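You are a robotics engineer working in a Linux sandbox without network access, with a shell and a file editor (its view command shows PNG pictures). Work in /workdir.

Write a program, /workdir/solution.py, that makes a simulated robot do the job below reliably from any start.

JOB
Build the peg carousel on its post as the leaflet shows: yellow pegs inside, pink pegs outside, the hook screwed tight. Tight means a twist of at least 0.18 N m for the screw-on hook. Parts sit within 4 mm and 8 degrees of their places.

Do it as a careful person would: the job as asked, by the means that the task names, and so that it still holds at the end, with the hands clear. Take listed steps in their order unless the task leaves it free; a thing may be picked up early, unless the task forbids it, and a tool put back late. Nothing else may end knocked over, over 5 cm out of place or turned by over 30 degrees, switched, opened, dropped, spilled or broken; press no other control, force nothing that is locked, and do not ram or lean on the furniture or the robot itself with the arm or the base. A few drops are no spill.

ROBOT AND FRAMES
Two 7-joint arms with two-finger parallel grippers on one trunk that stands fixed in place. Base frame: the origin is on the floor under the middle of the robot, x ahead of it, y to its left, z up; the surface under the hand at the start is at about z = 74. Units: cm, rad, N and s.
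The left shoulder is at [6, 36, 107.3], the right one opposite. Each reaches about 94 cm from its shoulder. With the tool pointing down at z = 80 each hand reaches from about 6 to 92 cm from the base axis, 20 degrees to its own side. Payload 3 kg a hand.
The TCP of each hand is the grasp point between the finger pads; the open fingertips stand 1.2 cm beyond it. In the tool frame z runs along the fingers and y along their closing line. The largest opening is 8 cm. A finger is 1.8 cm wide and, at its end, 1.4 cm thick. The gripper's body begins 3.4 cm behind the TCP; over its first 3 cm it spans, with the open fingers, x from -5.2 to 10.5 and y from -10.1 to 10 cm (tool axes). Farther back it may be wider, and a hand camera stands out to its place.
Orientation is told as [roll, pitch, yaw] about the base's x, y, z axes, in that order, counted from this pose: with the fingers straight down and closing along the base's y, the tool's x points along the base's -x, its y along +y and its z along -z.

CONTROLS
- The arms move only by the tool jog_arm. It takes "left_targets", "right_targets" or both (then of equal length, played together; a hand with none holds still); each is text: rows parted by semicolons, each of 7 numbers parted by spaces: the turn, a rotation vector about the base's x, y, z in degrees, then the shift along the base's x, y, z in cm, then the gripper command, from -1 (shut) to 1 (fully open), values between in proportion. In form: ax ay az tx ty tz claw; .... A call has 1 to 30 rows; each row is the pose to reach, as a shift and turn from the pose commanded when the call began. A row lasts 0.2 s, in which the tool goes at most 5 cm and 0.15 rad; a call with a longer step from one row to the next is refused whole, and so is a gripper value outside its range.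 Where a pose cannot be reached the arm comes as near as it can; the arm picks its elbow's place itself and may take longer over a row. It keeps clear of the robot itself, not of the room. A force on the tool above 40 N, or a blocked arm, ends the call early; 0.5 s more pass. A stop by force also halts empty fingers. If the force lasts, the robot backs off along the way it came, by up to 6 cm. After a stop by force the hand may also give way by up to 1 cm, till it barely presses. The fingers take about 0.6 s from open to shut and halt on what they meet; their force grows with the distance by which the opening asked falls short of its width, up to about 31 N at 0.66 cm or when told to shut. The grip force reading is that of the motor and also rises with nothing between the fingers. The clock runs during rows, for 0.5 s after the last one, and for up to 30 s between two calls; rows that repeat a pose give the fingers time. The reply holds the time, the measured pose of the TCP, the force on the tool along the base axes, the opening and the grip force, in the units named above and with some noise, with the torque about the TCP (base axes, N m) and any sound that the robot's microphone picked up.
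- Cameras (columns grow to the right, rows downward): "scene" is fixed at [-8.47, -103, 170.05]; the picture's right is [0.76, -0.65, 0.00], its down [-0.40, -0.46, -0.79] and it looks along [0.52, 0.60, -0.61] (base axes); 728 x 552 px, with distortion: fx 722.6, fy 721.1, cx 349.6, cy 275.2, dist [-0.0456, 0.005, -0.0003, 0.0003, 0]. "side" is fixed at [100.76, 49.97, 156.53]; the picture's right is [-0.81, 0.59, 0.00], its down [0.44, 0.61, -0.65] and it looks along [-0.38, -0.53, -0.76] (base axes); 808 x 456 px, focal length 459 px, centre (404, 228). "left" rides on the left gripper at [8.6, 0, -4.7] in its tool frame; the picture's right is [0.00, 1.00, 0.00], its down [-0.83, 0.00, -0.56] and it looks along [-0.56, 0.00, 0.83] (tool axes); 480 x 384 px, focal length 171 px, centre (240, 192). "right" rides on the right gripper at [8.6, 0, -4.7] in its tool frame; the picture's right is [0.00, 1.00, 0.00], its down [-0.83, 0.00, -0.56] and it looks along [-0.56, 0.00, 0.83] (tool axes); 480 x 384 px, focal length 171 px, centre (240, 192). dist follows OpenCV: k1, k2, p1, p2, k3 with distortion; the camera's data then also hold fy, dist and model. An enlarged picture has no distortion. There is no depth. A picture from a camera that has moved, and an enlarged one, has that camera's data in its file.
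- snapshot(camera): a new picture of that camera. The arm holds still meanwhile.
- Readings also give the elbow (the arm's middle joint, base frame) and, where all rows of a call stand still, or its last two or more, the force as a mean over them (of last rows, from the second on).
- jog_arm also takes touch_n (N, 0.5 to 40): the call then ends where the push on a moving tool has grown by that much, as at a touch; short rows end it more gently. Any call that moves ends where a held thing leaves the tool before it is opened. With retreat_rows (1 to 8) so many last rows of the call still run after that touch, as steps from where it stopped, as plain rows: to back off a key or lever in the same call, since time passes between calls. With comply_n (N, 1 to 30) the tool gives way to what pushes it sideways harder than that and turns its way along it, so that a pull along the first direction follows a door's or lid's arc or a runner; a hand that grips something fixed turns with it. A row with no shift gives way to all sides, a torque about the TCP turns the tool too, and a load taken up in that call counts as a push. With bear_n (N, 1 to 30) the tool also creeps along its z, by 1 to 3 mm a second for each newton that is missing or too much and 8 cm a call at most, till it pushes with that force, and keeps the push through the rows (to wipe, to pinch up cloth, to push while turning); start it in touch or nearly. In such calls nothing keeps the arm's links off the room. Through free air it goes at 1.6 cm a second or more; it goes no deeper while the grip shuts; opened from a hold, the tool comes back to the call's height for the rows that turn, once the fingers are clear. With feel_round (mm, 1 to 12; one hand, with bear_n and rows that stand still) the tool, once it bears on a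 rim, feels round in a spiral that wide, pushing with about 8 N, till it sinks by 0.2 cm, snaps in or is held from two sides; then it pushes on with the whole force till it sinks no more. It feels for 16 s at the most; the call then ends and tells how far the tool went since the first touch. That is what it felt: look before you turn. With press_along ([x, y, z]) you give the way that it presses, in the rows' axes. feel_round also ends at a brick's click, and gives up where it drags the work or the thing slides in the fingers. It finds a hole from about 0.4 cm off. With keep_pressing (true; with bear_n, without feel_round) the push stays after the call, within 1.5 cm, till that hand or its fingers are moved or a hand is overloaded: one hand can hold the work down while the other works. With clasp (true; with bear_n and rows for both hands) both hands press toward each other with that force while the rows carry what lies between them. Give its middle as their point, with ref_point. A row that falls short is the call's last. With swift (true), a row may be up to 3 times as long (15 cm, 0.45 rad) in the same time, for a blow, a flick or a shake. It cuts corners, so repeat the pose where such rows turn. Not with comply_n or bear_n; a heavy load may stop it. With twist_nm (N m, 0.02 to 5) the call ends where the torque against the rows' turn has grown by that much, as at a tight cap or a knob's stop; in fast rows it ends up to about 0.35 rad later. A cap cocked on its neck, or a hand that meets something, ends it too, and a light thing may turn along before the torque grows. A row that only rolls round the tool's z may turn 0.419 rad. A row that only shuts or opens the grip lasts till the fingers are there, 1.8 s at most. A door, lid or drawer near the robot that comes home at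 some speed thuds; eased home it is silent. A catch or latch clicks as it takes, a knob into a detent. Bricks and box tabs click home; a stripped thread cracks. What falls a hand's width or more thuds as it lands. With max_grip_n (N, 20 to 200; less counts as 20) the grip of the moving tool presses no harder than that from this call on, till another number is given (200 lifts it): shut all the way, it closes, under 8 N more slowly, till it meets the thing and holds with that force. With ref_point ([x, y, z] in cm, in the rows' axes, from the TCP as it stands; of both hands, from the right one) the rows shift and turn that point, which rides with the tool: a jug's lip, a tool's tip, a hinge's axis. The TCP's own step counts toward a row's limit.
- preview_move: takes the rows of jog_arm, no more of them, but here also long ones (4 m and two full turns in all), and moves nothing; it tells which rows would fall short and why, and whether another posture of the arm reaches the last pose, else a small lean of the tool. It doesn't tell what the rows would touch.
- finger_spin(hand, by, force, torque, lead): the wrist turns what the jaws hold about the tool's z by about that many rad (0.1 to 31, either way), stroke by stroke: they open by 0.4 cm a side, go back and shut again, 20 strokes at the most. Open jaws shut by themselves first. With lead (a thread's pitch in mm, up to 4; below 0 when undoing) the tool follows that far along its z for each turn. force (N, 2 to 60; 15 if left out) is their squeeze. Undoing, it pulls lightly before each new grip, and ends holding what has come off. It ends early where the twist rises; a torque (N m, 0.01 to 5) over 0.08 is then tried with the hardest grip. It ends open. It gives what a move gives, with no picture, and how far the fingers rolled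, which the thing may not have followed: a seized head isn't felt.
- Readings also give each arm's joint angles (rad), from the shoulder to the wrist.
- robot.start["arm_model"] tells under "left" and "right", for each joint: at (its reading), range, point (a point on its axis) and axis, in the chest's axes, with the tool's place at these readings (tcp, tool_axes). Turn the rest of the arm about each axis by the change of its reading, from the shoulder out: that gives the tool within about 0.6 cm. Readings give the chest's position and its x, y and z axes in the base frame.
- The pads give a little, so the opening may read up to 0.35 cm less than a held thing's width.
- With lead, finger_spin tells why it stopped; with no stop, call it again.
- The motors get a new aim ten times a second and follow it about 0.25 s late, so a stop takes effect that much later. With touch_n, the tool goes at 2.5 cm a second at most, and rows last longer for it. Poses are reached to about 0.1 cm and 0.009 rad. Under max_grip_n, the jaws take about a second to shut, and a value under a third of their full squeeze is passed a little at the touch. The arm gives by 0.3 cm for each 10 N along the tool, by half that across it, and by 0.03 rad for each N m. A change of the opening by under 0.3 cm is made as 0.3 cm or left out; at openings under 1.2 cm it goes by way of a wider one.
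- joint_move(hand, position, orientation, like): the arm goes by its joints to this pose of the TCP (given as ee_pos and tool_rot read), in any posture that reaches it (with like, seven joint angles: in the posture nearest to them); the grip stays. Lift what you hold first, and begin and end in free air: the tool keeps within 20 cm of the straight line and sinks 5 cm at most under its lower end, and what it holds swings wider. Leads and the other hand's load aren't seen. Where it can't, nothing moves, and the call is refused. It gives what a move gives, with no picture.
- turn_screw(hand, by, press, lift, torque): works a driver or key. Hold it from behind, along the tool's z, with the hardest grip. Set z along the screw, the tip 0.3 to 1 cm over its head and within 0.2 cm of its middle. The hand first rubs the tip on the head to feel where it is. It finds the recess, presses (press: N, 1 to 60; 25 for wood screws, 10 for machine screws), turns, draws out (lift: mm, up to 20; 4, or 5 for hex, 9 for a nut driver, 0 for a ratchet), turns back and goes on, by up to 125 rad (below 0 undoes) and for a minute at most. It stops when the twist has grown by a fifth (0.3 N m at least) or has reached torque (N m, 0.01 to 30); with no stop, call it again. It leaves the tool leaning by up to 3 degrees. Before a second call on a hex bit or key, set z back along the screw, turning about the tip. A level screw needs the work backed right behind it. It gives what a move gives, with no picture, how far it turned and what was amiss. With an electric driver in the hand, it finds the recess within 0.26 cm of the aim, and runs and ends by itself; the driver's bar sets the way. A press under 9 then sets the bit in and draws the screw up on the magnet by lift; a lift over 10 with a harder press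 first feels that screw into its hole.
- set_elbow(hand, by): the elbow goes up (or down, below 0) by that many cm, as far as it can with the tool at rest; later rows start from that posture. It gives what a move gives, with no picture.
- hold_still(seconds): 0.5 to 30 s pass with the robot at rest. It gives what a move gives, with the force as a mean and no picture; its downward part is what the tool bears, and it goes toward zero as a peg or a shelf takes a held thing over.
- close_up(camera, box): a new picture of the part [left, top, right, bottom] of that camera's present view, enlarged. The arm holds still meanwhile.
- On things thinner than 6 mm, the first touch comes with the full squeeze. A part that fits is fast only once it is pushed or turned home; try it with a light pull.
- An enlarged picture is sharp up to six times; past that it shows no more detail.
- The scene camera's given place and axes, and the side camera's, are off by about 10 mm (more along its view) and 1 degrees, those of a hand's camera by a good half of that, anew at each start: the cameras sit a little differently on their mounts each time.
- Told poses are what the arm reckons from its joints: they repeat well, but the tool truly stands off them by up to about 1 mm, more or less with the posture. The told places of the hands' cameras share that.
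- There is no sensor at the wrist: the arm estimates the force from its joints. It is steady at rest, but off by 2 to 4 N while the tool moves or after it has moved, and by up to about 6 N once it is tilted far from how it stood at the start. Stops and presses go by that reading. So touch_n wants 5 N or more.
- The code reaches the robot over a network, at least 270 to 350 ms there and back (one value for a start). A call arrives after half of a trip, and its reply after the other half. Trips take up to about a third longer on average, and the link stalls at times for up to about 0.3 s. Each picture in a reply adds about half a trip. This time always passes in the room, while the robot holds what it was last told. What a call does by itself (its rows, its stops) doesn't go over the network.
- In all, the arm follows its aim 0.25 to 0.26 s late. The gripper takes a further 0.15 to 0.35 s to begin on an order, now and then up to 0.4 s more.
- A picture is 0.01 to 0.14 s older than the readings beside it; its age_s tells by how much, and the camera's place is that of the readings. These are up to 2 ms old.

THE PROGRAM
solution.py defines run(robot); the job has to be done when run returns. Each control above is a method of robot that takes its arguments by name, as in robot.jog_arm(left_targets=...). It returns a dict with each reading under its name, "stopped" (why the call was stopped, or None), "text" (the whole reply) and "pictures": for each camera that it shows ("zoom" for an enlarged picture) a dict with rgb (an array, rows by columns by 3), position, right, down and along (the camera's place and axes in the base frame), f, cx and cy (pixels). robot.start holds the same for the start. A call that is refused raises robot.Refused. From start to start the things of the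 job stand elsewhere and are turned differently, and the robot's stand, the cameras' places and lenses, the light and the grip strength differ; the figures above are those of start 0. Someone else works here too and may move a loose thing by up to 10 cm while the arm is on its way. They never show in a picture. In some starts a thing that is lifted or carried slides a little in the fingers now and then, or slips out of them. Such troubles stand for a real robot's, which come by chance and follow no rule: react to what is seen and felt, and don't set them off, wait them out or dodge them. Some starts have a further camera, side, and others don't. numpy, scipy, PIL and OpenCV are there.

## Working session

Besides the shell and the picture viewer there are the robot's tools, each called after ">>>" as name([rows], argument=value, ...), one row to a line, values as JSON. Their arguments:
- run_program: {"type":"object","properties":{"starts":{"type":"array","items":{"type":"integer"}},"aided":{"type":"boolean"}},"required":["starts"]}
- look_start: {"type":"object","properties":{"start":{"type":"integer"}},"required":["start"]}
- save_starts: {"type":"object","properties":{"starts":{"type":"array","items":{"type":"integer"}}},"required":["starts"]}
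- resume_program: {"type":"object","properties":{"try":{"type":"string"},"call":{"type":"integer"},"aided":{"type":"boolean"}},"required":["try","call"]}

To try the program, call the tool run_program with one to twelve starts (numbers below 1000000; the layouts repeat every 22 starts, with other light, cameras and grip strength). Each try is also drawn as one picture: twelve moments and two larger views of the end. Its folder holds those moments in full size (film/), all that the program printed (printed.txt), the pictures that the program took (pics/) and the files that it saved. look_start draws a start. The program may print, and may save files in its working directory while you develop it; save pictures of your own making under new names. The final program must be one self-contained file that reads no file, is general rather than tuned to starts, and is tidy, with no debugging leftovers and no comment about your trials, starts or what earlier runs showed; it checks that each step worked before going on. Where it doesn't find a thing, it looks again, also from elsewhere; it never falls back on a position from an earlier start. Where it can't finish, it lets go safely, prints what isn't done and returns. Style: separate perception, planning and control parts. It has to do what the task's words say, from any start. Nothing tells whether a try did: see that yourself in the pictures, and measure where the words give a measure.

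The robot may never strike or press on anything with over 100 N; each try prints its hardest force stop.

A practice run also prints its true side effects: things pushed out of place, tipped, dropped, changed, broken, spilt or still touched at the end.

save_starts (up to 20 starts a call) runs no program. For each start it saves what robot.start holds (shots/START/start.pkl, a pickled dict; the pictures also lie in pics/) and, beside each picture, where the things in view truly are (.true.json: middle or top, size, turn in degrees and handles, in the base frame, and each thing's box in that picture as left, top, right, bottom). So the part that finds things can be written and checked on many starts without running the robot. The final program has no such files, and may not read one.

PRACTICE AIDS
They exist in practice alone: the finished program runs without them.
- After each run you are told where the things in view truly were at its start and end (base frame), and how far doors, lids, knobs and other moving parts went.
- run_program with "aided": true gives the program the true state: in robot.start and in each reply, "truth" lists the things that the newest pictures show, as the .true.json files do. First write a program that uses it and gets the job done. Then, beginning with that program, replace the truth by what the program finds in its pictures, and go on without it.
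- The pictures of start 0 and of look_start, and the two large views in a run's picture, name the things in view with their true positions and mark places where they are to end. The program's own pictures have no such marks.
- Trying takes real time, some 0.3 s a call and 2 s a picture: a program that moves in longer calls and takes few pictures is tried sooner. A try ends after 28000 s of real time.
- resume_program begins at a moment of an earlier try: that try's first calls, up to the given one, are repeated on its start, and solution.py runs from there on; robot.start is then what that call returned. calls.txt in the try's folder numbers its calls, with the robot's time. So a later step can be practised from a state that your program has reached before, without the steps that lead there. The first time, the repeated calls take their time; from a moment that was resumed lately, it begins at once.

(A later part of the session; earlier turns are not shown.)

```bash
cd /workdir; cat src/d_find.py
```

```text
# ======================================================================================================================
# Perception, part 2: finding the things on the table and keeping track of them
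# ======================================================================================================================

TABLE = 74.0
PLAUSIBLE, CONVINCING = 0.6, 0.75


def resting(shape, down, play=0.0):
    """The pose on the table with that side of the shape down, after it has tipped by up to `play` along its z."""
    down = unit(down)
    downs = unit(down + np.tan(np.linspace(-play, play, 201))[:, None] * unit(Z - down * down[2]))
    heights = ((shape.corners - shape.middle) @ downs.T).max(0)
    axes = frame(-downs[heights.argmin()], Z if abs(down[2]) < 0.9 else X).T
    return pose(Z * (TABLE + heights.min()) - axes @ shape.middle, axes)


def propped_up(shape, rests):
    """These resting poses with one end or the other raised, from a little to nearly upright."""
    ats = [turn(Y * side * tilt) @ rest for rest in rests for side in (1, -1) for tilt in (0.35, 0.7, 1.05, 1.5)]
    return [shifted(at, Z * (TABLE - lowest(at[None], shape.corners)[0])) for at in ats]


@dataclass(eq=False)
class Kind:
    """How to find things of one kind: how many there are, what shows their colour, and how they may rest."""
    name: str
    shape: Shape
    colour: str
    count: int
    anchor: tuple
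    step: float
    headings: np.ndarray
    room: np.ndarray
    usual: list
    rare: list = ()
    play: float = 0.12
    leaning: list = ()
    rolls: tuple = ()
    coloured: np.ndarray = None
    inset: float = -2.0
    doubt: float = 0.0

    def __post_init__(self):
        self.coloured = self.shape.core if self.coloured is None else self.coloured

    def surround(self, rest):
        """Points on the ground round a thing that rests so, in its own frame."""
        corners = apply(rest, self.shape.corners)
        floor, ways = corners[:, 2].min(), polygon(24)
        foot = corners[corners[:, 2] < floor + 8, :2]
        ring = foot[(foot @ ways.T).argmax(0)] + 1.2 * ways
        lengths = np.r_[0, np.linalg.norm(np.roll(ring, -1, axis=0) - ring, axis=1).cumsum()]
        even = [np.interp(all_round(32) / (2 * np.pi) * lengths[-1], lengths, np.r_[line, line[0]]) for line in ring.T]
        ring = np.column_stack([*even, np.full(32, floor)])
        return apply(inverse(rest), ring[ring[:, 0] < 0] if self.name == "leaflet" else ring)


@lru_cache(None)
def kinds():
    def rolled(shape, angles, lean=0.0):
        return [resting(shape, heading(angle) + lean * Z, 0.45) for angle in angles]

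    upright, lying = [pose(Z * TABLE)], rolled(PEG, [np.pi / 2])
    propped = [twisted(lying[0], np.r_[Z * lift, Y * tilt], Z * (TABLE + 0.8))
               for lift, tilt in ((0.7, 0.25), (0.7, -0.25), (1.2, 0))]
    peg = dict(anchor=(0, 0, -2.2), step=0.4, headings=all_round(24), room=LYING, usual=lying,
               rare=[*propped, resting(PEG, Z)], leaning=propped_up(PEG, lying), rolls=(0.8, 1.57, 2.35))
    on_edge, overturned = [resting(ARM, Y), resting(ARM, -Y)], [resting(ARM, Z + 0.14 * X)]
    tipped_hubs = [*rolled(HUB, [0, np.pi / 6], 1.0), *rolled(HUB, [0], -1.0),
                   resting(HUB, 0.55 * heading(np.pi / 6) + Z)]
    return {kind.name: kind for kind in [
        Kind("leaflet", LEAFLET, "white", 1, (1.5, 0, 3), 1.2, np.linspace(-0.25, 0.25, 11), STANDING, upright,
             play=0.05, inset=6),
        Kind("rack", RACK, "wood", 1, (0, 2.5, 5.5), 1.0, all_round(24, 0.5), STANDING, upright, inset=6, doubt=0.1),
        Kind("post", POST, "wood", 1, (3, 3, 0.5), 0.6, all_round(24), STANDING, upright, rolls=(np.pi / 2,),
             coloured=Shape([PLATE], [rim(polygon(8) * 2.4, 0, 0, 0)]).core, inset=8, doubt=0.1),
        Kind("hub", HUB, "white", 1, (0, 0, 2.7), 0.5, all_round(24), LYING, upright, tipped_hubs, 0.55),
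        Kind("arm", ARM, "blue", 6, (8, 0, 0.6), 0.5, all_round(48), LYING, upright, on_edge + overturned,
             leaning=propped_up(ARM, upright + [turn(Z * np.pi / 2) @ rest for rest in on_edge] + overturned)),
        Kind("hook", HOOK, "white", 1, (0, 0, 1.4), 0.45, all_round(24), LYING, rolled(HOOK, all_round(8)) + upright),
        Kind("yellow peg", PEG, "yellow", 6, **peg),
        Kind("pink peg", PEG, "pink", 6, **peg)]}


def table_grey(view):
    """The camera's colour for the table, which fills most of the picture right below it."""
    places = np.array(list(itertools.product(np.arange(0, 22.0, 0.5), np.arange(-18, 18.0, 0.5), [0])))
    colours = sample(view.blurred(1.4), view.project(places + (*view.eye[:2], TABLE))[0])
    shares = colours / (colours.sum(1, keepdims=True) + 1)
    plain = colours[np.abs(shares - 1 / 3).max(1) < 0.075]
    return np.median(plain[plain.sum(1) <= np.percentile(plain.sum(1), 75)], axis=0)


def sighting(thing, view, others):
    """The share of the thing that the view takes in, and the share of that which shows the thing's colour."""
    points = apply(thing.at, kinds()[thing.kind].coloured)
    seen = view.frames(points)
    seen[seen] = ~view.blocked(points[seen], [other for other in others if other is not thing])
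    return seen.mean(), sample(view.colour(thing.colour), view.project(points[seen])[0]).mean() if seen.any() else 0.0


def best_views(thing, views, others, count):
    """The views that show the thing best."""
    def worth(view):
        seen, shown = sighting(thing, view, others)
        far = np.linalg.norm(thing.middle - view.eye)
        return (seen > 0.3 and shown > 0.45) * seen ** 2 * shown * np.sqrt(view.f) / far

    ranked = sorted(((worth(view), view) for view in views), key=lambda pair: -pair[0])
    return [view for score, view in ranked[:count] if score]


class Search:
    """The search of some pictures for things that the known ones don't explain. Parts may lie on the post's plate."""

    def __init__(self, views, known, bar=PLAUSIBLE):
        self.views, self.known, self.bar = views, list(known), bar
        covers = [Thing(thing.kind, POST_BUT_PLATE, thing.at) if thing.shape is POST else thing for thing in known]
        self.weights = [view.sharpness(TABLE) * ~(view.cover(view.blockers, 3) | view.cover(covers, 2))
                        for view in views]

    def add(self, thing):
        self.known.append(thing)
        self.weights = [weight * ~view.cover([thing], 2) for view, weight in zip(self.views, self.weights)]

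    def evidence(self, *colours):
        """For each view, its weighted say on these colours as the real part and the weight as the imaginary part."""
        def shown(view, names):
            return sum((view.colour(name) for name in names), np.float32(0)).clip(0, 1)

        covers = ("white", *VIVID) if colours == ("wood",) else ()
        return [np.pad(weight * (1 - shown(view, covers)) * (shown(view, colours) + np.complex64(1j)), 1)
                for view, weight in zip(self.views, self.weights)]

    def fused(self, evidence, poses, points):
        """What the views together say of each point for each pose; a half where none of them sees it."""
        total = sum(view.look_up(image, poses, points) for view, image in zip(self.views, evidence))
        return (total.real + 0.02) / (total.imag + 0.04)

    def candidates(self, kind, rests, places):
        """Poses at which the thing's colour fills its outline, the share of table round each, and its rest's number."""
        inside, outside = self.evidence(kind.colour), self.evidence("grey", *VIVID)
        found = [(np.empty((0, 4, 4)), np.empty(0), np.empty(0))]
        for number, rest in enumerate(rests):
            seeds = places[self.fused(inside, pose(Z * apply(rest, kind.anchor)[2])[None], places)[0] > 0.55]
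            ring = kind.surround(rest)
            for angle in kind.headings:
                poses = np.tile(turn(Z * angle) @ rest, (len(seeds), 1, 1))
                poses[:, :2, 3] = seeds[:, :2] - poses[:, :2, :3] @ kind.anchor
                poses = poses[self.fused(inside, poses, kind.coloured[:10]).mean(1) > 0.45]
                found.append((poses, self.fused(outside, poses, ring).mean(1), np.full(len(poses), number)))
        return (np.concatenate(column) for column in zip(*found))

    def find(self, kind, rests, places, most, view_count):
        """Further things of that kind, best first."""
        poses, around, numbers = self.candidates(kind, rests, places)
        found, failures = [], 0
        while len(found) < most and len(poses) and failures < 3:
            filled = self.fused(self.evidence(kind.colour), poses, kind.coloured).mean(1)
            scores = filled - 0.4 * (1 - around)
            likely = (filled > 0.6 - kind.doubt) & (scores > 0.45 - kind.doubt)
            poses, around, numbers, scores = poses[likely], around[likely], numbers[likely], scores[likely]
            groups = [(np.flatnonzero(numbers == number), 1 + (len(rests) < 6)) for number in range(len(rests))]
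            best = sorted({index[k] for index, count in [(np.arange(len(poses)), 4), *groups]
                           for k in distinct(poses[index], scores[index], kind.shape, 0.4 * kind.shape.radius, count)})
            tries = [self.judged(kind, poses[k], scores[k], view_count) for k in best]
            worth, thing = max(tries, key=lambda trial: trial[0], default=(0, None))
            if worth > self.bar - kind.doubt:
                self.add(thing)
                found.append(thing)
            elif best:
                middles = poses[:, :3, :3] @ kind.shape.middle + poses[:, :3, 3]
                untried = np.linalg.norm(middles[:, None] - middles[best], axis=2).min(1) > 0.5 * kind.shape.radius
                poses, around, numbers, failures = poses[untried], around[untried], numbers[untried], failures + 1
        return found

    def judged(self, kind, at, score, view_count):
        thing = Thing(kind.name, kind.shape, at, kind.colour)
        thing.views = best_views(thing, self.views, self.known, view_count)
        if not thing.views:
            return 0.0, thing
        others = near(thing, self.known, 12)
        agreement = locate(thing, thing.views, 1.3 * kind.step, kind.play, kind.room, others, rolls=kind.rolls)
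        if (kind.shape.rolls or kind.room is LEANING) and len(thing.views) > 1:
            propped = thing.moved(thing.at)
            fit([propped], thing.views, [LEANING], (0.7, 0.4, 0.2, 0.1), others)
            rival = edge_agreement(propped, thing.views, others) - 0.03
            if rival > agreement:
                agreement, thing.at = rival, propped.at
        return 0.75 * agreement + 0.25 * score - 0.3 * intrusion(thing, others), thing


def near(thing, things, within):
    """The other things that may come within that distance of a thing."""
    return [other for other in things if other is not thing
            and np.linalg.norm(other.middle - thing.middle) < within + other.shape.radius + thing.shape.radius]


def intrusion(thing, others):
    """How much deeper the thing would reach into the others than errors of measuring explain."""
    return max([0, *(-0.2 - other.distance(apply(thing.at, thing.shape.core)).min() for other in others)])


def rivals(part):
    """The ways of resting on the table in which the part would look much the same from above; an arm, also flipped."""
    def bearing(at):
        return np.arctan2(*at[1::-1, 0 if part.shape is ARM else 2])

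    kind = kinds()[part.kind]
    poses = [turn(Z * (bearing(part.at) - bearing(rest))) @ rest for rest in (*kind.usual, *kind.rare)]
    poses = [shifted(at, (part.middle - apply(at, part.shape.middle)) * (1, 1, 0)) for at in poses]
    if part.shape is ARM and part.middle[2] > TABLE + 2.5:
        poses.append(part.at @ pose(Z * ARM_THICKNESS) @ turn(X * np.pi))
    return [part.moved(at) for at in poses]


def shows_colour(thing, views, others):
    return thing.colour not in VIVID or max(sighting(thing, view, others)[1] for view in views) > 0.45


class Table:
    """The table's outline, from where the pictures show its grey."""

    def __init__(self, views):
        search = Search(views, [])
        xs, ys = np.arange(15.0, 125), np.arange(-100.0, 100)
        cells = np.array(list(itertools.product(xs, ys, [TABLE])))
        grey = search.fused(search.evidence("grey", *VIVID), pose()[None], cells).reshape(len(xs), len(ys)) > 0.7
        grey = cv2.morphologyEx(grey.astype(np.uint8), cv2.MORPH_OPEN, np.ones((5, 5), np.uint8))
        _, labels, stats, _ = cv2.connectedComponentsWithStats(grey)
        cells = cells[((stats[labels, cv2.CC_STAT_AREA] > 400) & (grey > 0)).ravel(), :2]
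        self.low, self.high = np.percentile(cells, (0.3, 99.7), axis=0)

    def margin(self, points):
        """How far inside the outline the points lie."""
        return np.minimum(points[..., :2] - self.low, self.high - points[..., :2]).min(-1)

    def places(self, step, margin):
        xs, ys = (np.arange(low + margin, high - margin, step) for low, high in zip(self.low, self.high))
        return np.stack(np.meshgrid(xs, ys, [0.0]), -1).reshape(-1, 3)


class Scene:
    """What is known of the table and the things."""
    FIXTURES = ("leaflet", "rack", "post")

    def __init__(self):
        self.things, self.lost, self.table, self.bar = [], [], None, PLAUSIBLE

    def of(self, kind, state=None):
        return [thing for thing in self.things if thing.kind == kind and state in (None, thing.state)]

    def the(self, kind):
        return self.of(kind)[0]

    def present(self):
        return [thing for thing in self.things if thing.state != "held"]

    def forget(self, thing):
        self.things.remove(thing)
        self.lost += [thing.moved(thing.at)] * (thing.state != "held")

    def obstacles(self):
        """What is present, and the things that were lost sight of, where they may still be."""
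        self.lost = [thing for thing in self.lost if self.missing([thing.kind])]
        return self.present() + self.lost

    def loose_parts(self):
        return [thing for thing in self.things if thing.state == "loose" and thing.kind not in self.FIXTURES]

    def free_places(self, kind):
        """The places on the carousel that wait for a part of that kind, each as its carrier and a pose on that."""
        fitting, taken = FITTINGS[kind], [part.at[:3, 3] for part in self.of(kind, "mounted")]
        carriers = self.of(fitting.carrier, None if fitting.carrier in self.FIXTURES else "mounted")
        return [(carrier, place) for carrier in carriers for place in fitting.places
                if all(np.linalg.norm((carrier.at @ place)[:3, 3] - other) > 2 for other in taken)]

    @staticmethod
    def stands_in(part, other):
        """Whether the part is upright in a hole of the other thing, or on a pin of it."""
        carries = other.kind in ("rack", "post") or other.state == "mounted"
        return carries and part.at[2, 2] > 0.95 and part.middle[2] > TABLE + 3

    def lack(self, kind):
< truncated lines 288-294 >
...id over the table, but for what lies under or behind the leaflet."""
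        places = self.table.places(step, margin)
        for leaflet in self.of("leaflet"):
            ahead, aside, _ = apply(inverse(leaflet.at), places).T
            places = places[(ahead < -1.2) | (np.abs(aside) > LEAFLET_WIDTH / 2 + 1.2 + 0.4 * ahead)]
        return places

    def discover(self, views, names=None, view_count=3):
        """Looks for the missing things: on the carousel, then as they mostly rest, then as they seldom do."""
        if self.of("hub", "mounted"):
            self.find_mounted(views)
        if not self.missing(names):
            return
        search = Search(views, self.present(), self.bar)
        for seldom in (False, True):
            for kind in self.missing(names):
                if kind.shape is PEG and not seldom:
                    self.find_pegs_in_holes(search, kind, self.carousel_holes(kind))
                rests, places = kind.rare if seldom else kind.usual, self.open_places(kind.step, kind.inset)
                self.things += search.find(kind, rests, places, self.lack(kind), view_count)
                if kind.shape is PEG and not seldom:
                    self.find_pegs_in_holes(search, kind, self.rack_holes())

    def find_mounted(self, views):
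        """Looks for missing parts other than pegs in their places."""
        for kind in self.missing(["hub", "arm", "hook"]):
            for carrier, place in self.free_places(kind.name):
                part = Thing(kind.name, kind.shape, carrier.at @ place, kind.colour, state="mounted")
                best = best_views(part, views, self.present(), 2) if self.lack(kind) else []
                if best and (self.see_on_stud(part, best) if kind.shape is HOOK
                             else self.sits_home(part, carrier, place, best)):
                    self.things.append(part)

    def rack_holes(self):
        return [(rack, rack.at @ pose(hole + Z * PEG_IN_RACK), "loose")
                for rack in self.of("rack") for hole in RACK_HOLES]

    def carousel_holes(self, kind):
        return [(arm, arm.at @ place, "mounted" if name == kind.name else "loose")
                for name in ("yellow peg", "pink peg") for arm, place in self.free_places(name)]

    def find_pegs_in_holes(self, search, kind, holes):
        """Each hole is given as its carrier, a peg's pose in it and that peg's state."""
        if not holes or not self.lack(kind):
            return
        head = PEG.core[PEG.core[:, 2] > -PEG_HEAD]
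        standing = [thing for thing in search.known if thing.shape is not RACK and thing.shape is not ARM]
        over = Search(search.views, [thing for thing in standing if thing.middle[2] > TABLE + 3])
        for carrier, at, state in holes:
            free = all(thing.distance(apply(at, head)).min() > 0 for thing in search.known if thing is not carrier)
            if free and self.lack(kind) and over.fused(over.evidence(kind.colour), at[None], head).mean() > 0.7:
                peg = Thing(kind.name, PEG, at, kind.colour, state=state)
                peg.views = best_views(peg, search.views, [], 3) or search.views[-1:]
                fit([peg], None, [leeway((0.1, 0.1, 0.3), (0.02, 0.02, 0.1))], (0.4, 0.2, 0.1), search.known)
                if edge_agreement(peg, peg.views, search.known, 0.12) > 0.55:
                    search.add(peg)
                    self.things.append(peg)

    def discover_aloft(self, views):
        """Looks for missing parts on the post, and on top of the carousel's arms and of the rack."""
        self.find_mounted(views)
        for shelves, height in ((self.of("rack"), RACK_TOP), (self.of("arm", "mounted"), ARM_THICKNESS)):
            for kind in self.missing(FITTINGS) if shelves else ():
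                top = np.mean([shelf.at[2, 3] for shelf in shelves]) + height
                places = self.table.places(kind.step, 0)
                places = places[np.min([shelf.distance(places + Z * top) for shelf in shelves], axis=0) < 2.5]
                known = [thing for thing in self.present() if thing not in shelves and thing.shape is not POST]
                rests = [shifted(rest, Z * (top - TABLE)) for rest in kind.usual]
                self.things += Search(views, known, self.bar).find(kind, rests, places, self.lack(kind), 3)

    def discover_leaning(self, views):
        """Looks for missing parts that stand on end or lean on something; it takes several views to tell."""
        for kind in self.missing(FITTINGS) if len(views) > 1 else ():
            search, places = Search(views, self.present(), CONVINCING), self.open_places(kind.step, 0)
            self.things += search.find(replace(kind, room=LEANING), kind.leaning, places, self.lack(kind), 3)

    def adjust(self, views, cameras, reaches):
        """Fits how the cameras sit on their mounts, along with the things that the views share."""
        things = [thing for thing in self.things if thing.kind != "leaflet"]
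        for thing in things:
            thing.views = best_views(thing, views, self.things, len(views)) or thing.views
        rooms = [LEANING if thing.shape.rolls and len(thing.views) > 2 else kinds()[thing.kind].room
                 for thing in things]
        fit(things, None, rooms, reaches, self.of("leaflet"), cameras)

    def sightings(self, views, shift):
        """Where each view by itself shows the rack, the post and the arms."""
        found = []
        for view, thing in itertools.product(views, self.of("rack") + self.of("post") + self.of("arm")):
            others = near(thing, self.things, 10)
            if sighting(thing, view, others)[0] > 0.7 and view.f / np.linalg.norm(thing.middle - view.eye) > 3:
                trial = thing.moved(thing.at)
                if locate(trial, [view], shift, 0.03, leeway((1, 1, 0.6), (0.01, 0.01, 0.1)), others) > 0.7:
                    found.append((thing, view, trial.at))
        return found

    def calibrate(self, views, cameras):
        """Learns the cameras' true places from the fixtures and the arms, and then from all that is found with them."""
        reconcile(self.sightings(views, 2.4), cameras)
        self.discover(views, ["arm"], 1)
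        reconcile(self.sightings(views, 1.2), cameras)
        self.adjust(views, cameras, (0.25, 0.15))
        self.things = self.of("rack") + self.of("post")
        self.discover(views)
        post = self.the("post")
        locate(post, post.views[:3], 0.15, 0.02, STANDING, near(post, self.things, 10), rolls=kinds()["post"].rolls)
        self.adjust(views, cameras, (0.15, 0.12))

    def whereabouts(self, middle, spread):
        """Places on the table where parts may lie, weighted by their nearness to a point."""
        rack, places = self.the("rack"), self.open_places(2.5, 0) + Z * (TABLE + 0.8)
        places = places[(rack.distance(places + Z * 4.8) > 1.5) & (places[:, 0] < self.the("leaflet").at[0, 3] + 4)]
        ways = polygon(40)
        along_rack = ways / np.abs(ways / np.add(RACK_HALF, 1)).max(1, keepdims=True)
        places = np.vstack([places, apply(rack.at, np.column_stack([along_rack, np.full(len(ways), 0.8)]))])
        return places, 1 / (1 + (np.linalg.norm((places - middle)[:, :2], axis=1) / spread) ** 4)

    def suspicion(self, views, places):
        """From 0 to 1, whether a missing part may lie at each place, for all that the views show."""
        search = Search(views, self.present())
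        colours = search.evidence(*{kind.colour for kind in self.missing()})
        shown = search.fused(colours, pose()[None], places)[0] if views else 0.5
        return shown * (np.min([thing.distance(places) for thing in self.present()], axis=0) > 0.3)

    def refit(self, thing, views, shift, angle, room, also=(), without=None, enough=0.68, pivot=None):
        """Looks for the thing close to where it should be, and moves it there if it is seen. Gives how well, or 0."""
        others = [other for other in (*near(thing, self.present(), 20), *also) if other is not without]
        over_table = lowest(thing.at[None], thing.shape.corners)[0] - TABLE
        trial = thing.moved(shifted(thing.at, -Z * over_table * (over_table < 0.4)))
        rolls = kinds()[thing.kind].rolls if thing.shape.rolls else ()
        agreement = locate(trial, views, shift, angle, room, others, pivot, rolls)
        if agreement < enough or not shows_colour(trial, views, others):
            return 0.0
        thing.at, thing.views = trial.at, views
        return agreement

    def identify(self, part, view):
        """Settles from a close picture how a loose part lies, trying all ways if in doubt. Tells whether it could."""
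        def fitted(trial, room=PROPPED, shift=1.0):
            agreement = self.refit(trial, [view], shift, 0.25, room, without=part, enough=0.4)
            return agreement - 0.3 * intrusion(trial, others), trial

        kind, others = kinds()[part.kind], near(part, self.present(), 20)
        tries = [fitted(part.moved(part.at))]
        if tries[0][0] < 0.92:
            places = self.table.places(kind.step, kind.inset)
            places = places[np.linalg.norm((places - part.middle)[:, :2], axis=1) < part.shape.radius + 2]
            found = Search([view], others).find(kind, [*kind.usual, *kind.rare], places, 1, 1)
            tries += [fitted(trial) for base in (part, *found) for trial in rivals(base)]
            for _, trial in sorted(tries, key=lambda option: -option[0])[:4]:
                agreement, leaning = fitted(trial.moved(trial.at), LEANING, 0.3)
                touching = any(other.distance(leaning.skin()).min() < 0.3 for other in others)
                tries += [(agreement - 0.03, leaning)] * int(touching and leaning.skin()[:, 2].min() > TABLE - 0.3)
        agreement, best = max(tries, key=lambda option: option[0])
        part.sure = agreement > 0.68
        self.bar = PLAUSIBLE if part.sure else min(self.bar + 0.07, CONVINCING)
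        if part.sure:
            part.at, part.views = best.at, [view]
        return part.sure

    def turn_mounted(self, angle, but=None):
        """Notes that the carousel has turned anticlockwise within its play on the post."""
        axis = self.the("hub").at[:3, 3]
        for part in (thing for thing in self.things if thing.state == "mounted" and thing is not but):
            part.at = twisted(part.at, np.r_[0, 0, 0, Z * angle], axis)

    def see_arm(self, arm, views, also=()):
        """Refits a mounted arm, which may have turned with the carousel. Tells whether it is seen."""
        return bool(self.refit(arm, views, 0.3, 0.15, CARRYING, also, pivot=pose(self.the("hub").at[:3, 3])))

    def see_carrier(self, carrier, views, part):
        """Refits what the part goes on, as far as the views show that, and with it the rest of the carousel."""
        before, also = carrier.at, [part] * (part not in self.present())
        if max(sighting(carrier, view, [*also, *self.present()])[0] for view in views) < 0.3:
            return
        if carrier.shape is not ARM:
            self.refit(carrier, views, 0.55, 0.08, CARRYING, also)
        elif self.see_arm(carrier, views, also):
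            axis = self.the("hub").at[:3, 3]
            old, new = (complex(*(apply(at, X * ARM_END) - axis)[:2]) for at in (before, carrier.at))
            self.turn_mounted(np.angle(new / old), carrier)

    def sits_home(self, part, carrier, place, views):
        """Whether the views show the part in its place; it is looked for there, and where it was thought to be."""
        home = spun(carrier.at @ place, part.at) if part.shape.rolls else carrier.at @ place
        enough = 0.52 if part.shape is PEG else 0.68
        for trial in (part.moved(part.at), part.moved(home)) if views else ():
            if self.refit(trial, views, 0.4, 0.1, SETTLING, without=part, enough=enough):
                part.at, part.views = trial.at, views
                far, angle = gap(spun(part.at, home) if part.shape.rolls else part.at, home)
                if far < 0.55 and angle < 0.14:
                    return True
        return False

    def see_on_stud(self, hook, views):
        """Settles how a mounted hook is turned and how far down it is. Tells whether it is seen on the hub's stud."""
        tries = [hook.moved(spun(self.the("hub").at @ pose(Z * height), hook.at) @ turn(Z * spin))
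                 for height in (HUB_SHOULDER, HOOK_CAUGHT - 0.2) for spin in all_round(12)]
        agreements = [self.refit(trial, views, 0.2, 0.05, SCREWING, without=hook) for trial in tries]
        if max(agreements):
            hook.at = tries[np.argmax(agreements)].at
        return max(agreements) > 0

    def true_place(self, arm):
        """Where a mounted arm would be if it had no play on its pin, and the hub none on the post."""
        hub = self.the("post").at @ FITTINGS["hub"].places[0]
        hub[:2, 3] = np.mean([each.at[:2, 3] for each in self.of("arm", "mounted")], axis=0)
        return min((hub @ place for place in FITTINGS["arm"].places), key=lambda at: gap(at, arm.at)[1])

    def aside(self, arm):
        """How far a mounted arm's outer hole is anticlockwise of its true place."""
        return apply(inverse(self.true_place(arm)) @ arm.at, X * ARM_HOLES["pink"])[1]

    def asides(self):
        return np.array([self.aside(arm) for arm in self.of("arm", "mounted")])

    def see_in_hand(self, part, tool, views):
        """Refits a held part, which can only have slid and swung between the pads. Tells whether it is seen."""
        def fitted(swing):
            trial = part.moved(twisted(part.at, np.r_[0, 0, 0, swing * tool[:3, 1]], tool[:3, 3]))
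            agreement = locate(trial, views, 1.8, 0.4, room, (), tool @ turn(X * np.pi / 2), kinds()[part.kind].rolls)
            return (agreement - 0.2) * shows_colour(trial, views, ()) if swing else agreement, trial.at

        room = leeway((0.6, 0.08, 0.6), (0.04, 0.25, 0.03), tool[:3, :3])
        tries = [fitted(0)]
        if tries[0][0] < 0.7:
            tries += [fitted(swing) for swing in (0.7, -0.7, 1.4, -1.4)]
        agreement, at = max(tries, key=lambda option: option[0])
        if agreement > 0.6:
            part.at = at
        return agreement > 0.6

    def review(self, view, also=()):
        """Takes in a new picture: follows what has shifted, forgets what is gone and finds it anew."""
        for thing in [*self.loose_parts(), *self.of("rack")]:
            others = [*near(thing, self.present(), 20), *also]
            seen, shown = sighting(thing, view, others)
            sharp = view.f / np.linalg.norm(thing.middle - view.eye) > 3.5
            if seen < 0.6 or not sharp or (shown > 0.5 and edge_agreement(thing, [view], others, 0.15) > 0.62):
                continue
            followed = self.refit(thing, [view], 1.8, 0.35, kinds()[thing.kind].room, also)
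            if not followed and (shown < 0.45 or seen > 0.9):
                self.forget(thing)
        self.discover([view])
```

```bash
cd /workdir; cat src/i_skills.py
```

```text
class Worker:
    """The robot's skills. Each checks its own outcome, and raises Trouble with the hand in free air if that is bad."""

    def __init__(self, robot):
        self.rig, self.scene = Rig(robot), Scene()
        self.hold, self.last_seen, self.safe_height = None, None, TABLE
        self.mishaps, self.searched, self.vain_looks = [], [], []

    def planner(self):
        return Planner(self.rig, self.scene, self.mishaps)

    def mishap(self, hand, tool, words):
        """A Trouble to raise; later plans shun the tool pose at which it came about."""
        self.mishaps.append((hand, tool))
        return Trouble(words)

    def holds(self, hand):
        return self.hold is not None and self.hold.hand == hand

    # Moving

    def travel(self, hand, target, opening=None):
        """Through free air to a pose; an empty hand's jaws go to the opening on the way."""
        rig, opening = self.rig, None if self.holds(hand) else opening
        route = self.planner().route(hand, target, max(opening or 0, rig.opening(hand)), self.hold, self.safe_height)
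        if route is None:
            self.draw_back(hand)
            raise self.mishap(hand, target, f"the {hand} hand has no free way")
        if opening:
            rig.claws[hand] = rig.claw_for(opening)
        arrived, bumped = rig.follow(hand, route), bool(rig.stopped)
        self.feel_hold()
        if not arrived:
            if bumped:
                self.back_off(hand, route)
            raise self.mishap(hand, target, f"the {hand} hand {'met something' if bumped else 'fell short'} on its way")
        if opening and abs(rig.opening(hand) - opening) > 0.3:
            rig.set_opening(hand, opening)

    def back_off(self, hand, route):
        """After a bump: goes back a little along the route and then up, and travels higher from now on."""
        rig = self.rig
        tool = rig.tool(hand)
        behind = route.path[:1 + np.argmin([np.dot(gap(at, tool), (1, 10)) for at in route.path])]
        rig.glide(hand, *behind[::-1][:4], touch_n=15)
        rig.glide(hand, shifted(rig.tool(hand), Z * 4), touch_n=10)
        self.safe_height = max(self.safe_height, tool[2, 3]) + 8

    def draw_back(self, hand):
        """Raises the elbows, and feels its way a little up and toward the shoulder if the hand is down low."""
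        for each in HANDS:
            self.rig.call("set_elbow", hand=each, by=15)
        tool = self.rig.tool(hand)
        homeward = unit(self.rig.chains[hand].points[0] - tool[:3, 3])
        if tool[2, 3] < TABLE + 28:
            self.rig.glide(hand, shifted(tool, 4 * unit(Z - tool[:3, 2] + 0.5 * homeward)), touch_n=8)

    def park(self, hand):
        if gap(self.rig.tool(hand), PARKED[hand])[0] > 2:
            self.travel(hand, PARKED[hand])

    def go_to_work(self, hand, target, opening=None):
        self.park(OTHER[hand])
        self.travel(hand, target, opening)

    # Looking

    def view_of(self, hand, part):
        return self.rig.view(hand, part.middle, part.shape.radius + 2)

    def view_past(self, hand, *zoom):
        """A picture in which a held part only stands in the way."""
        view = self.rig.view(hand, *zoom)
        view.blockers += [self.hold.part.moved(self.carried().at)] if self.hold else []
        return view

    def survey(self):
        """Finds the table and the fixtures from high up, then the parts and the cameras' true places from nearer."""
        rig, scene = self.rig, self.scene
        views = [rig.as_view(hand, rig.robot.start["pictures"][hand]) for hand in HANDS]
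        for stations in STATIONS:
            for hand in sorted(HANDS, key=lambda hand: -abs(rig.tool(OTHER[hand])[1, 3] - stations[hand][1, 3])):
                self.travel(hand, stations[hand])
            views += [rig.view(hand) for hand in HANDS]
            for view in views[-2:]:
                view.camera.grey = table_grey(view)
            scene.table = Table(views)
            scene.discover(views, scene.FIXTURES, 1)
            if not scene.missing(scene.FIXTURES):
                break
        else:
            raise Trouble("the post, the rack and the leaflet can't all be found")
        post = scene.the("post")
        places, weights = scene.whereabouts(post.middle, 36)
        unseen = weights
        for hand in HANDS:
            earlier, unseen = [], np.maximum(unseen, 0.3 * weights)
            for _ in range(3):
                views.append(self.look_out([hand], places, unseen, earlier)[1])
                unseen = unseen * (1 - 0.75 * made_out(views[-1], places, scene.things))
        views.append(self.close_look(post, POST_TOP))
        scene.calibrate(views, list(rig.cameras.values()))
        scene.discover(views)
        self.searched = views
        for view in views:
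            view.forget_workings()

    def look_out(self, hands, places, weights, earlier, zoom=()):
        """Takes one of the hands to where it sees much of the weighted places, and gives it with its picture."""
        lookout = self.planner().lookout(hands, places, weights, earlier, self.hold)
        if lookout is None:
            raise Trouble("there is no place to look from")
        hand, tool = lookout
        self.go_to_work(hand, tool, MAX_OPENING)
        earlier.append(tool)
        return hand, self.view_past(hand, *zoom)

    def close_look(self, thing, height, radius=7.5, earlier=None):
        """An enlarged picture of a thing from above."""
        ring = thing.at[:3, 3] + Z * height + polygon(8) @ np.eye(2, 3) * 0.6 * radius
        return self.look_out(HANDS, ring, np.ones(8), [] if earlier is None else earlier, (thing.middle, radius))[1]

    def search(self):
        """Looks for what is missing, first where it was last seen and then ever farther round."""
        scene, views, earlier = self.scene, self.searched, []
        middle = scene.the("post").middle if self.last_seen is None else self.last_seen
        unseen = 1.0
        for spread in (12, 14, 18, 24, 30, 40, 50, 60, 70, 80) if not views else (80,) * 8:
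            places, weights = scene.whereabouts(middle, spread)
            weights = weights * unseen * (0.001 + scene.suspicion(views, places) ** 2)
            views.append(self.look_out(HANDS, places, weights, earlier)[1])
            del earlier[:-1]
            scene.review(views[-1])
            scene.discover(views[-4:])
            scene.discover_aloft(views[-2:])
            scene.discover_leaning(views[-3:])
            if not scene.missing():
                break
            unseen = unseen * (1 - 0.8 * made_out(views[-1], places, scene.things))
        else:
            scene.bar = PLAUSIBLE
        views.clear()

    def look_at(self, hand, part):
        """Sees exactly where a loose part lies, from the hand above it."""
        view = self.view_past(hand, part.middle, part.shape.radius + 3.5)
        if not self.scene.identify(part, view):
            self.forget(part)
            self.scene.review(self.view_past(hand))
            raise self.mishap(hand, self.rig.tool(hand), f"the {part.kind} isn't where it was")
        self.scene.review(view)

    def look_again(self, part, hands=HANDS):
        """The same from a lookout; after a failure, the next one is turned otherwise."""
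        marks = apply(part.at, part.shape.core)
        self.look_at(self.look_out(hands, marks, np.ones(len(marks)), self.vain_looks)[0], part)
        self.vain_looks.clear()

    def forget(self, part):
        self.last_seen, self.searched = part.middle, []
        self.scene.forget(part)

    # Holding

    def carried(self):
        """The held part, at the pose that the tool gives it."""
        hold = self.hold
        hold.part.at = self.rig.tool(hold.hand) @ inverse(hold.grip)
        return hold.part

    def feel_hold(self):
        """Gives the held part up for lost if the jaws have shut on nothing."""
        hold = self.hold
        if hold and self.rig.stopped:
            self.rig.call("hold_still", seconds=1)
        if hold and self.rig.opening(hold.hand) < 0.4:
            self.forget(self.carried())
            self.hold = None
            self.rig.set_opening(hold.hand, min(hold.site.width + LET_GO, MAX_OPENING))
            raise Trouble(f"the {hold.part.kind} isn't in the {hold.hand} hand")

    def view_hold(self, views=None):
        """Finds out how the part sits in the fingers. Tells whether it could be made out."""
        hold, part, tool = self.hold, self.carried(), self.rig.tool(self.hold.hand)
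        seen = self.scene.see_in_hand(part, tool, views or [self.view_of(hold.hand, part)])
        hold.grip = inverse(part.at) @ tool
        return seen

    def see_hold(self, views=None):
        """Makes sure of how the part sits in the fingers, and tells whether that is much as it was thought to."""
        self.feel_hold()
        hold, part, before = self.hold, self.hold.part, self.carried().at
        if not self.view_hold(views):
            hold.unsure = True
            raise Trouble(f"the {part.kind} can't be made out in the {hold.hand} hand")
        far, angle = gap(spun(part.at, before) if hold.site.closing is None or part.shape is PEG else part.at, before)
        return far < 0.5 and angle < 0.15

    def let_go(self, way):
        """Opens the hand a little and draws it back."""
        hold, rig = self.hold, self.rig
        self.carried().state, self.hold = "loose", None
        rig.set_opening(hold.hand, min(rig.opening(hold.hand) + LET_GO, MAX_OPENING))
        rig.glide(hold.hand, shifted(rig.tool(hold.hand), 0.4 * way), touch_n=12)
        if not rig.stopped:
            rig.glide(hold.hand, shifted(rig.tool(hold.hand), 0.6 * way))

    def close_in(self, pick):
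        """Takes the hand over the part, and sees how that lies. Gives the pick as it then has to be."""
        hand, part = pick.hold.hand, pick.hold.part
        for _ in range(3):
            hidden = self.planner().hidden(part, pick.hover) > HIDDEN
            if hidden:
                self.look_again(part, [hand])
            else:
                self.go_to_work(hand, pick.hover, pick.opening)
                self.look_at(hand, part)
            planned, pick = pick, self.planner().repick(pick)
            if pick is None:
                raise self.mishap(hand, planned.tool, f"the {part.kind} can't be gripped as planned")
            if hidden:
                break
            if gap(pick.hover, planned.hover)[0] < 0.8 and abs(pick.opening - planned.opening) < 0.1:
                return pick
        self.go_to_work(hand, pick.hover, pick.opening)
        return pick

    def pick(self, pick):
        pick = self.close_in(pick)
        rig, hand, part = self.rig, pick.hold.hand, pick.hold.part
        rig.glide(hand, pick.hover, shifted(pick.tool, unit(pick.way) * 3.5))
        if not rig.glide(hand, pick.tool, touch_n=9) and gap(rig.tool(hand), pick.tool)[0] > 0.25:
            rig.glide(hand, pick.hover)
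            self.scene.review(rig.view(hand))
            raise self.mishap(hand, pick.tool, f"the fingers met something on the way to the {part.kind}")
        if abs(rig.shut(hand) - pick.hold.site.width + 0.1) > 0.6:
            rig.set_opening(hand, pick.opening)
            rig.glide(hand, pick.hover)
            self.scene.review(rig.view(hand))
            raise self.mishap(hand, pick.tool, f"the fingers missed the {part.kind}")
        self.hold, part.state = pick.hold, "held"
        part.lay_at.append(part.middle)
        rig.glide(hand, *self.planner().way_up(pick))
        self.see_hold()

    def push(self, push):
        """With the held peg or the shut fingers, once a closer look bears the plan out."""
        rig, hand, part = self.rig, push.hand, push.part
        before = part.at
        self.look_again(part, [hand])
        far, angle = gap(spun(part.at, before) if part.shape.rolls else part.at, before)
        if far > 0.3 or angle > 0.1:
            return
        self.go_to_work(hand, shifted(push.tool, push.way))
        if self.hold and not self.see_hold():
            return
        if not self.hold:
            rig.shut(hand)
        rig.glide(hand, shifted(push.tool, unit(push.way) * 3.5))
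        going = rig.glide(hand, push.tool, touch_n=7)
        while going:
            start = rig.tool(hand)
            there = rig.glide(hand, shifted(push.tool, push.stroke), step=0.5, touch_n=8)
            going = not there and gap(start, rig.tool(hand))[0] > 2
        moved = rig.tool(hand)[:3, 3] - push.tool[:3, 3]
        rig.glide(hand, shifted(rig.tool(hand), -0.15 * unit(push.stroke) + push.way))
        self.mishaps.append((hand, push.tool))
        part.at = shifted(part.at, moved * (0.6, 0.6, 0))
        self.forget(part)

    def put_down(self, lay):
        rig, hand, part = self.rig, self.hold.hand, self.hold.part
        self.go_to_work(hand, lay.hover)
        if not self.hold.unsure and not self.see_hold():
            return
        rig.glide(hand, shifted(lay.tool, Z * 3.5))
        self.feel_hold()
        rig.glide(hand, lay.tool, touch_n=7)
        self.feel_hold()
        self.let_go(lay.way)
        if self.planner().hidden(part, rig.tool(hand)) > HIDDEN:
            self.look_again(part, [hand])
        else:
            self.look_at(hand, part)

    def lower_and_let_go(self):
        """Takes the held part straight down till it meets something, and leaves it there."""
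        hand, part = self.hold.hand, self.carried()
        self.rig.glide(hand, shifted(self.rig.tool(hand), Z * (TABLE - part.skin()[:, 2].min())), touch_n=6)
        self.mishaps.append((hand, self.rig.tool(hand)))
        self.let_go(Z * 12)
        self.forget(part)

    def hand_over(self, other, at):
        rig, hold, part = self.rig, self.hold, self.hold.part
        back, opening = pose(-Z * STAND_OFF), min(other.site.width + LET_GO, MAX_OPENING)
        self.go_to_work(hold.hand, at @ hold.grip)
        self.travel(other.hand, at @ other.grip @ back, opening)
        if not self.see_hold([self.view_of(hand, self.carried()) for hand in HANDS]):
            return
        target = (spun(part.at, at) if other.site.closing is None else part.at) @ other.grip
        rig.glide(other.hand, target @ back, target @ pose(-Z * 2.5))
        there = rig.glide(other.hand, target, touch_n=8)
        if not there or abs(rig.shut(other.hand) - other.site.width + 0.1) > 0.4:
            rig.set_opening(other.hand, opening)
            rig.glide(other.hand, target @ back)
            self.feel_hold()
            raise self.mishap(other.hand, target, f"the {other.hand} hand didn't get hold of the {part.kind}")
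        self.let_go(-STAND_OFF * rig.tool(hold.hand)[:3, 2])
        self.hold, part.state = Hold(other.hand, part, other.site, inverse(part.at) @ rig.tool(other.hand)), "held"
        rig.glide(other.hand, rig.tool(other.hand) @ back)
        self.see_hold()

    # Mounting

    def aim(self, seat):
        """Hovers the part over its place by pictures of both. Gives the tool's last pose, unless the part has slid."""
        rig, hold, part = self.rig, self.hold, self.hold.part
        lift, tool = Z * (FITTINGS[part.kind].entry + HOVER), seat.tool
        for _ in range(4):
            goal = seat.carrier.at @ seat.place
            view = rig.view(hold.hand, (self.carried().middle + goal[:3, 3] - Z * 2) / 2, part.shape.radius + 4.5)
            if not self.see_hold([view]):
                return None
            self.scene.see_carrier(seat.carrier, [view], part)
            goal = seat.carrier.at @ seat.place
            tool = (spun(goal, part.at) if part.shape.rolls else goal) @ hold.grip
            far, angle = gap(shifted(tool, lift), rig.tool(hold.hand))
            rig.glide(hold.hand, shifted(tool, lift))
            if far < 0.3 and angle < 0.04:
                break
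        return tool

    def mount(self, seat):
        rig, hand, part = self.rig, self.hold.hand, self.hold.part
        hover = shifted(seat.tool, Z * (FITTINGS[part.kind].entry + HOVER))
        self.go_to_work(hand, shifted(hover, Z * 0.7))
        tool = self.aim(seat)
        if tool is None:
            return
        rig.glide(hand, shifted(tool, -Z * 0.2), touch_n=MOUNTING_PUSH)
        if not self.gets_on(seat):
            rig.glide(hand, shifted(rig.tool(hand), Z * (hover[2, 3] - rig.tool(hand)[2, 3])))
            raise self.mishap(hand, seat.tool, f"the {part.kind} doesn't go on")
        if part.shape is HOOK:
            self.stroke(hand, STROKE, bear_n=4)
        self.let_go(Z * 5)
        self.check_mounted(part, seat.carrier, seat.place, self.view_of(hand, part))

    def height_over(self, seat):
        """How far the held part is over its place; an arm is looked at, since it may have swung in the fingers."""
        self.feel_hold()
        if self.hold.part.shape is ARM:
            self.view_hold()
        return self.carried().at[2, 3] - (seat.carrier.at @ seat.place)[2, 3]

    def gets_on(self, seat):
        """Feels round for the part's place if need be. Tells whether the part is on it, though perhaps not home."""
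        rig, hand, part = self.rig, self.hold.hand, self.hold.part
        if self.height_over(seat) < 0.35:
            return True
        if angle_between(part.at[:3, 2], Z) < 0.2:
            still = rig.rows(hand, [rig.tool(hand)] * 2)
            rig.jog(hand, still, bear_n=MOUNTING_PUSH, feel_round=4, press_along=[0, 0, -1])
        return self.height_over(seat) < FITTINGS[part.kind].caught

    def press_home(self, part, goal):
        """Presses the part down if it has stuck on the way to its place, and then gives a picture of it."""
        rig, (x, y, height) = self.rig, part.at[:3, 3] - goal[:3, 3]
        stuck = part.shape is not HOOK and np.hypot(x, y) < 0.7 and 0.2 < height < FITTINGS[part.kind].entry - 0.5
        press = self.planner().press(part, goal) if stuck else None
        if press is None:
            return None
        hand, tool = press
        self.go_to_work(hand, shifted(tool, Z * (height + 3)))
        rig.shut(hand)
        rig.glide(hand, tool, touch_n=15)
        rig.glide(hand, shifted(tool, Z * 6))
        rig.set_opening(hand, SCREW_OPENING)
        return self.view_of(hand, part)

    def check_mounted(self, part, carrier, place, view):
        """By this picture, or else by one from elsewhere. A part that can't be got home is looked for anew."""
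        def shows_it_home(view):
            if view and part.shape is PEG:
                self.scene.see_carrier(carrier, [view], part)
            return view and self.scene.sits_home(part, carrier, place, [view])

        if not (shows_it_home(view)
                or shows_it_home(self.close_look(part, 0, part.shape.radius + 2, [view.blockers[0].at]))
                or shows_it_home(self.press_home(part, carrier.at @ place))):
            self.forget(part)
            raise Trouble(f"the {part.kind} isn't seen in its place")
        part.state = "mounted"

    def arm_views(self):
        """Goes round the carousel, and gives each of its arms with an enlarged picture of it."""
        unseen, earlier = self.scene.of("arm", "mounted"), []
        while unseen and len(earlier) < 7:
            holes = [apply(arm.at, [(x, 0, ARM_SOCKET_TOP) for x in ARM_HOLES.values()]) for arm in unseen]
            hand, whole = self.look_out(HANDS, np.vstack(holes), np.ones(2 * len(holes)), earlier)
            for arm, places in list(zip(unseen, holes)):
                if made_out(whole, places, self.scene.things).min() > 0.5 - 0.06 * len(earlier):
                    unseen.remove(arm)
                    yield arm, self.rig.view(hand, arm.middle, 8)
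        if unseen:
            raise Trouble("not all arms of the carousel can be seen")

    def inspect(self):
        """Sees how the arms stand now that the hook holds them, and that the pegs so far hang in them."""
        scene, doubtful = self.scene, []
        hub = scene.the("hub")
        for arm, view in self.arm_views():
            arm.at = level = pose((*arm.at[:2, 3], hub.at[2, 3] + HUB_DECK), frame(hub.at[:3, 2], arm.at[:3, 0]))
            if not scene.see_arm(arm, [view]):
                doubtful.append((arm, hub, inverse(hub.at) @ level, view))
            for kind in ("yellow peg", "pink peg"):
                place = FITTINGS[kind].places[0]
                doubtful += [(peg, arm, place, view) for peg in scene.of(kind, "mounted")
                             if gap(peg.at, arm.at @ place)[0] < 2.5 and not scene.sits_home(peg, arm, place, [view])]
        for doubt in doubtful:
            self.check_mounted(*doubt)

    # Screwing

    def round_post(self, hand, angle, swing, lead=0.0):
        """Poses that turn the tool clockwise about the hub's axis, and sink it by `lead` for each whole turn."""
        axis, tool = self.scene.the("hub").at[:3, 3], self.rig.tool(hand)
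        angles = np.linspace(0, angle, 2 + int(abs(angle) / swing))[1:]
        return [shifted(twisted(tool, np.r_[0, 0, 0, -Z * a], axis), -Z * lead * a / (2 * np.pi)) for a in angles]

    def stroke(self, hand, angle, swing=0.13, **options):
        rows = self.rig.rows(hand, self.round_post(hand, angle, swing, HOOK_PITCH))
        self.rig.jog(hand, rows, **options)

    def see_hook(self, hand):
        hook = self.scene.the("hook")
        if not self.scene.see_on_stud(hook, [self.rig.view(hand, hook.middle, 6)]):
            self.forget(hook)
            raise Trouble("the hook isn't seen in its place")

    def reach_for_hook(self):
        """Puts the open fingers round the top of the mounted hook. Gives the hand."""
        rig, hook = self.rig, self.scene.the("hook")
        options = self.planner().screwing_grips(hook)
        if not options:
            raise Trouble("no hand can turn the hook")
        hand, tool = options[0]
        self.go_to_work(hand, shifted(tool, Z * 5), SCREW_OPENING)
        self.see_hook(hand)
        tools = [at for _, at in self.planner().screwing_grips(hook, [hand]) if gap(at, tool)[1] < 1]
        tool = tools[0] if tools else tool
        rig.glide(hand, shifted(tool, Z * 5))
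        if not rig.glide(hand, tool, touch_n=8):
            rig.glide(hand, shifted(tool, Z * 5))
            raise self.mishap(hand, tool, "the fingers met the hook")
        return hand

    def leave_hook(self, hand):
        self.rig.set_opening(hand, SCREW_OPENING)
        self.rig.glide(hand, shifted(self.rig.tool(hand), Z * 6))
        self.see_hook(hand)

    def grip_ring(self, hand):
        if not 0.4 < self.rig.shut(hand) < 1.5:
            self.leave_hook(hand)
            raise Trouble("the fingers missed the hook's ring")

    def twist_held(self, hand):
        """How much the twist on the wrist drops as the fingers open; the reading's drift is the same both times."""
        held = self.rig.twist(hand)
        self.rig.set_opening(hand, 2.5)
        return held - self.rig.twist(hand)

    def turn_hook(self, hand, twists):
        """One stroke, in small steps where the twist is up. Notes the twists felt; tells whether the hook is tight."""
        rig, hook = self.rig, self.scene.the("hook")
        left = min(STROKE, rig.chains[hand].roll_left(rig.joints(hand)) - 0.45)
        while left > 0.03:
            self.grip_ring(hand)
            before, asked = rig.tool(hand), min(0.05 if twists[-1] > 0.1 else STROKE / 2, left)
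            self.stroke(hand, asked, 0.06, twist_nm=0.22)
            left -= max(-rotvec(rig.tool(hand)[:3, :3] @ before[:3, :3].T)[2], 0.01) if rig.stopped else asked
            hook.at = rig.tool(hand) @ inverse(before) @ hook.at
            twists.append(self.twist_held(hand))
            if twists[-1] > TIGHT and twists[-2] > 0.6 * TIGHT:
                return True
        return False

    def screw_hook(self):
        """Turns the hook half a turn at a time till it is well tight, and sees that it has come down on the arms."""
        rig, hand, twists = self.rig, self.reach_for_hook(), [0.0]
        for _ in range(12):
            tight = self.turn_hook(hand, twists)
            if tight:
                break
            rig.set_opening(hand, SCREW_OPENING)
            if not rig.glide(hand, *self.round_post(hand, -STROKE, 0.5)):
                break
        self.leave_hook(hand)
        if not tight or self.scene.the("hook").at[2, 3] - self.scene.the("hub").at[2, 3] > HUB_SHOULDER + 0.35:
            raise Trouble("the hook isn't screwed down")

    # Truing up

    def centre_hub(self):
        """Turns the carousel by its hook, within the play on the post, so that its arms are off alike to both sides."""
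        asides = self.scene.asides()
        angle = np.clip((asides.max() + asides.min()) / 2 / (HUB_PIN_RADIUS + ARM_HOLES["pink"]), -0.06, 0.06)
        hand = self.reach_for_hook()
        self.grip_ring(hand)
        self.stroke(hand, angle, 0.02)
        self.scene.turn_mounted(-angle)
        self.leave_hook(hand)

    def straighten(self, arm):
        """Swings an arm straight on its pin: the jaws close in on its end, just short of a grip."""
        rig, straddle = self.rig, self.planner().straddle(arm)
        if straddle:
            hand, tool = straddle
            self.go_to_work(hand, shifted(tool, Z * 5), STRADDLE_OPENING)
            if rig.glide(hand, tool, touch_n=8):
                for opening in (ARM_WIDTH + 1.2, ARM_WIDTH + 0.1, STRADDLE_OPENING):
                    rig.set_opening(hand, opening)
            rig.glide(hand, shifted(tool, Z * 5))

    def true_up(self, tolerances):
        """Checks the carousel, and sets its hub and arms right till the arms' ends are within a growing tolerance."""
        self.inspect()
        for tolerance in tolerances:
            arms, asides = self.scene.of("arm", "mounted"), self.scene.asides()
            if np.abs(asides).max() < tolerance:
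                return
            if np.ptp(asides) > 2 * tolerance - 0.06:
                self.straighten(arms[np.abs(asides - np.median(asides)).argmax()])
            else:
                self.centre_hub()
            self.inspect()
        if np.abs(self.scene.asides()).max() > tolerances[-1] + 0.04:
            raise Trouble("the carousel's arms aren't straight")
```

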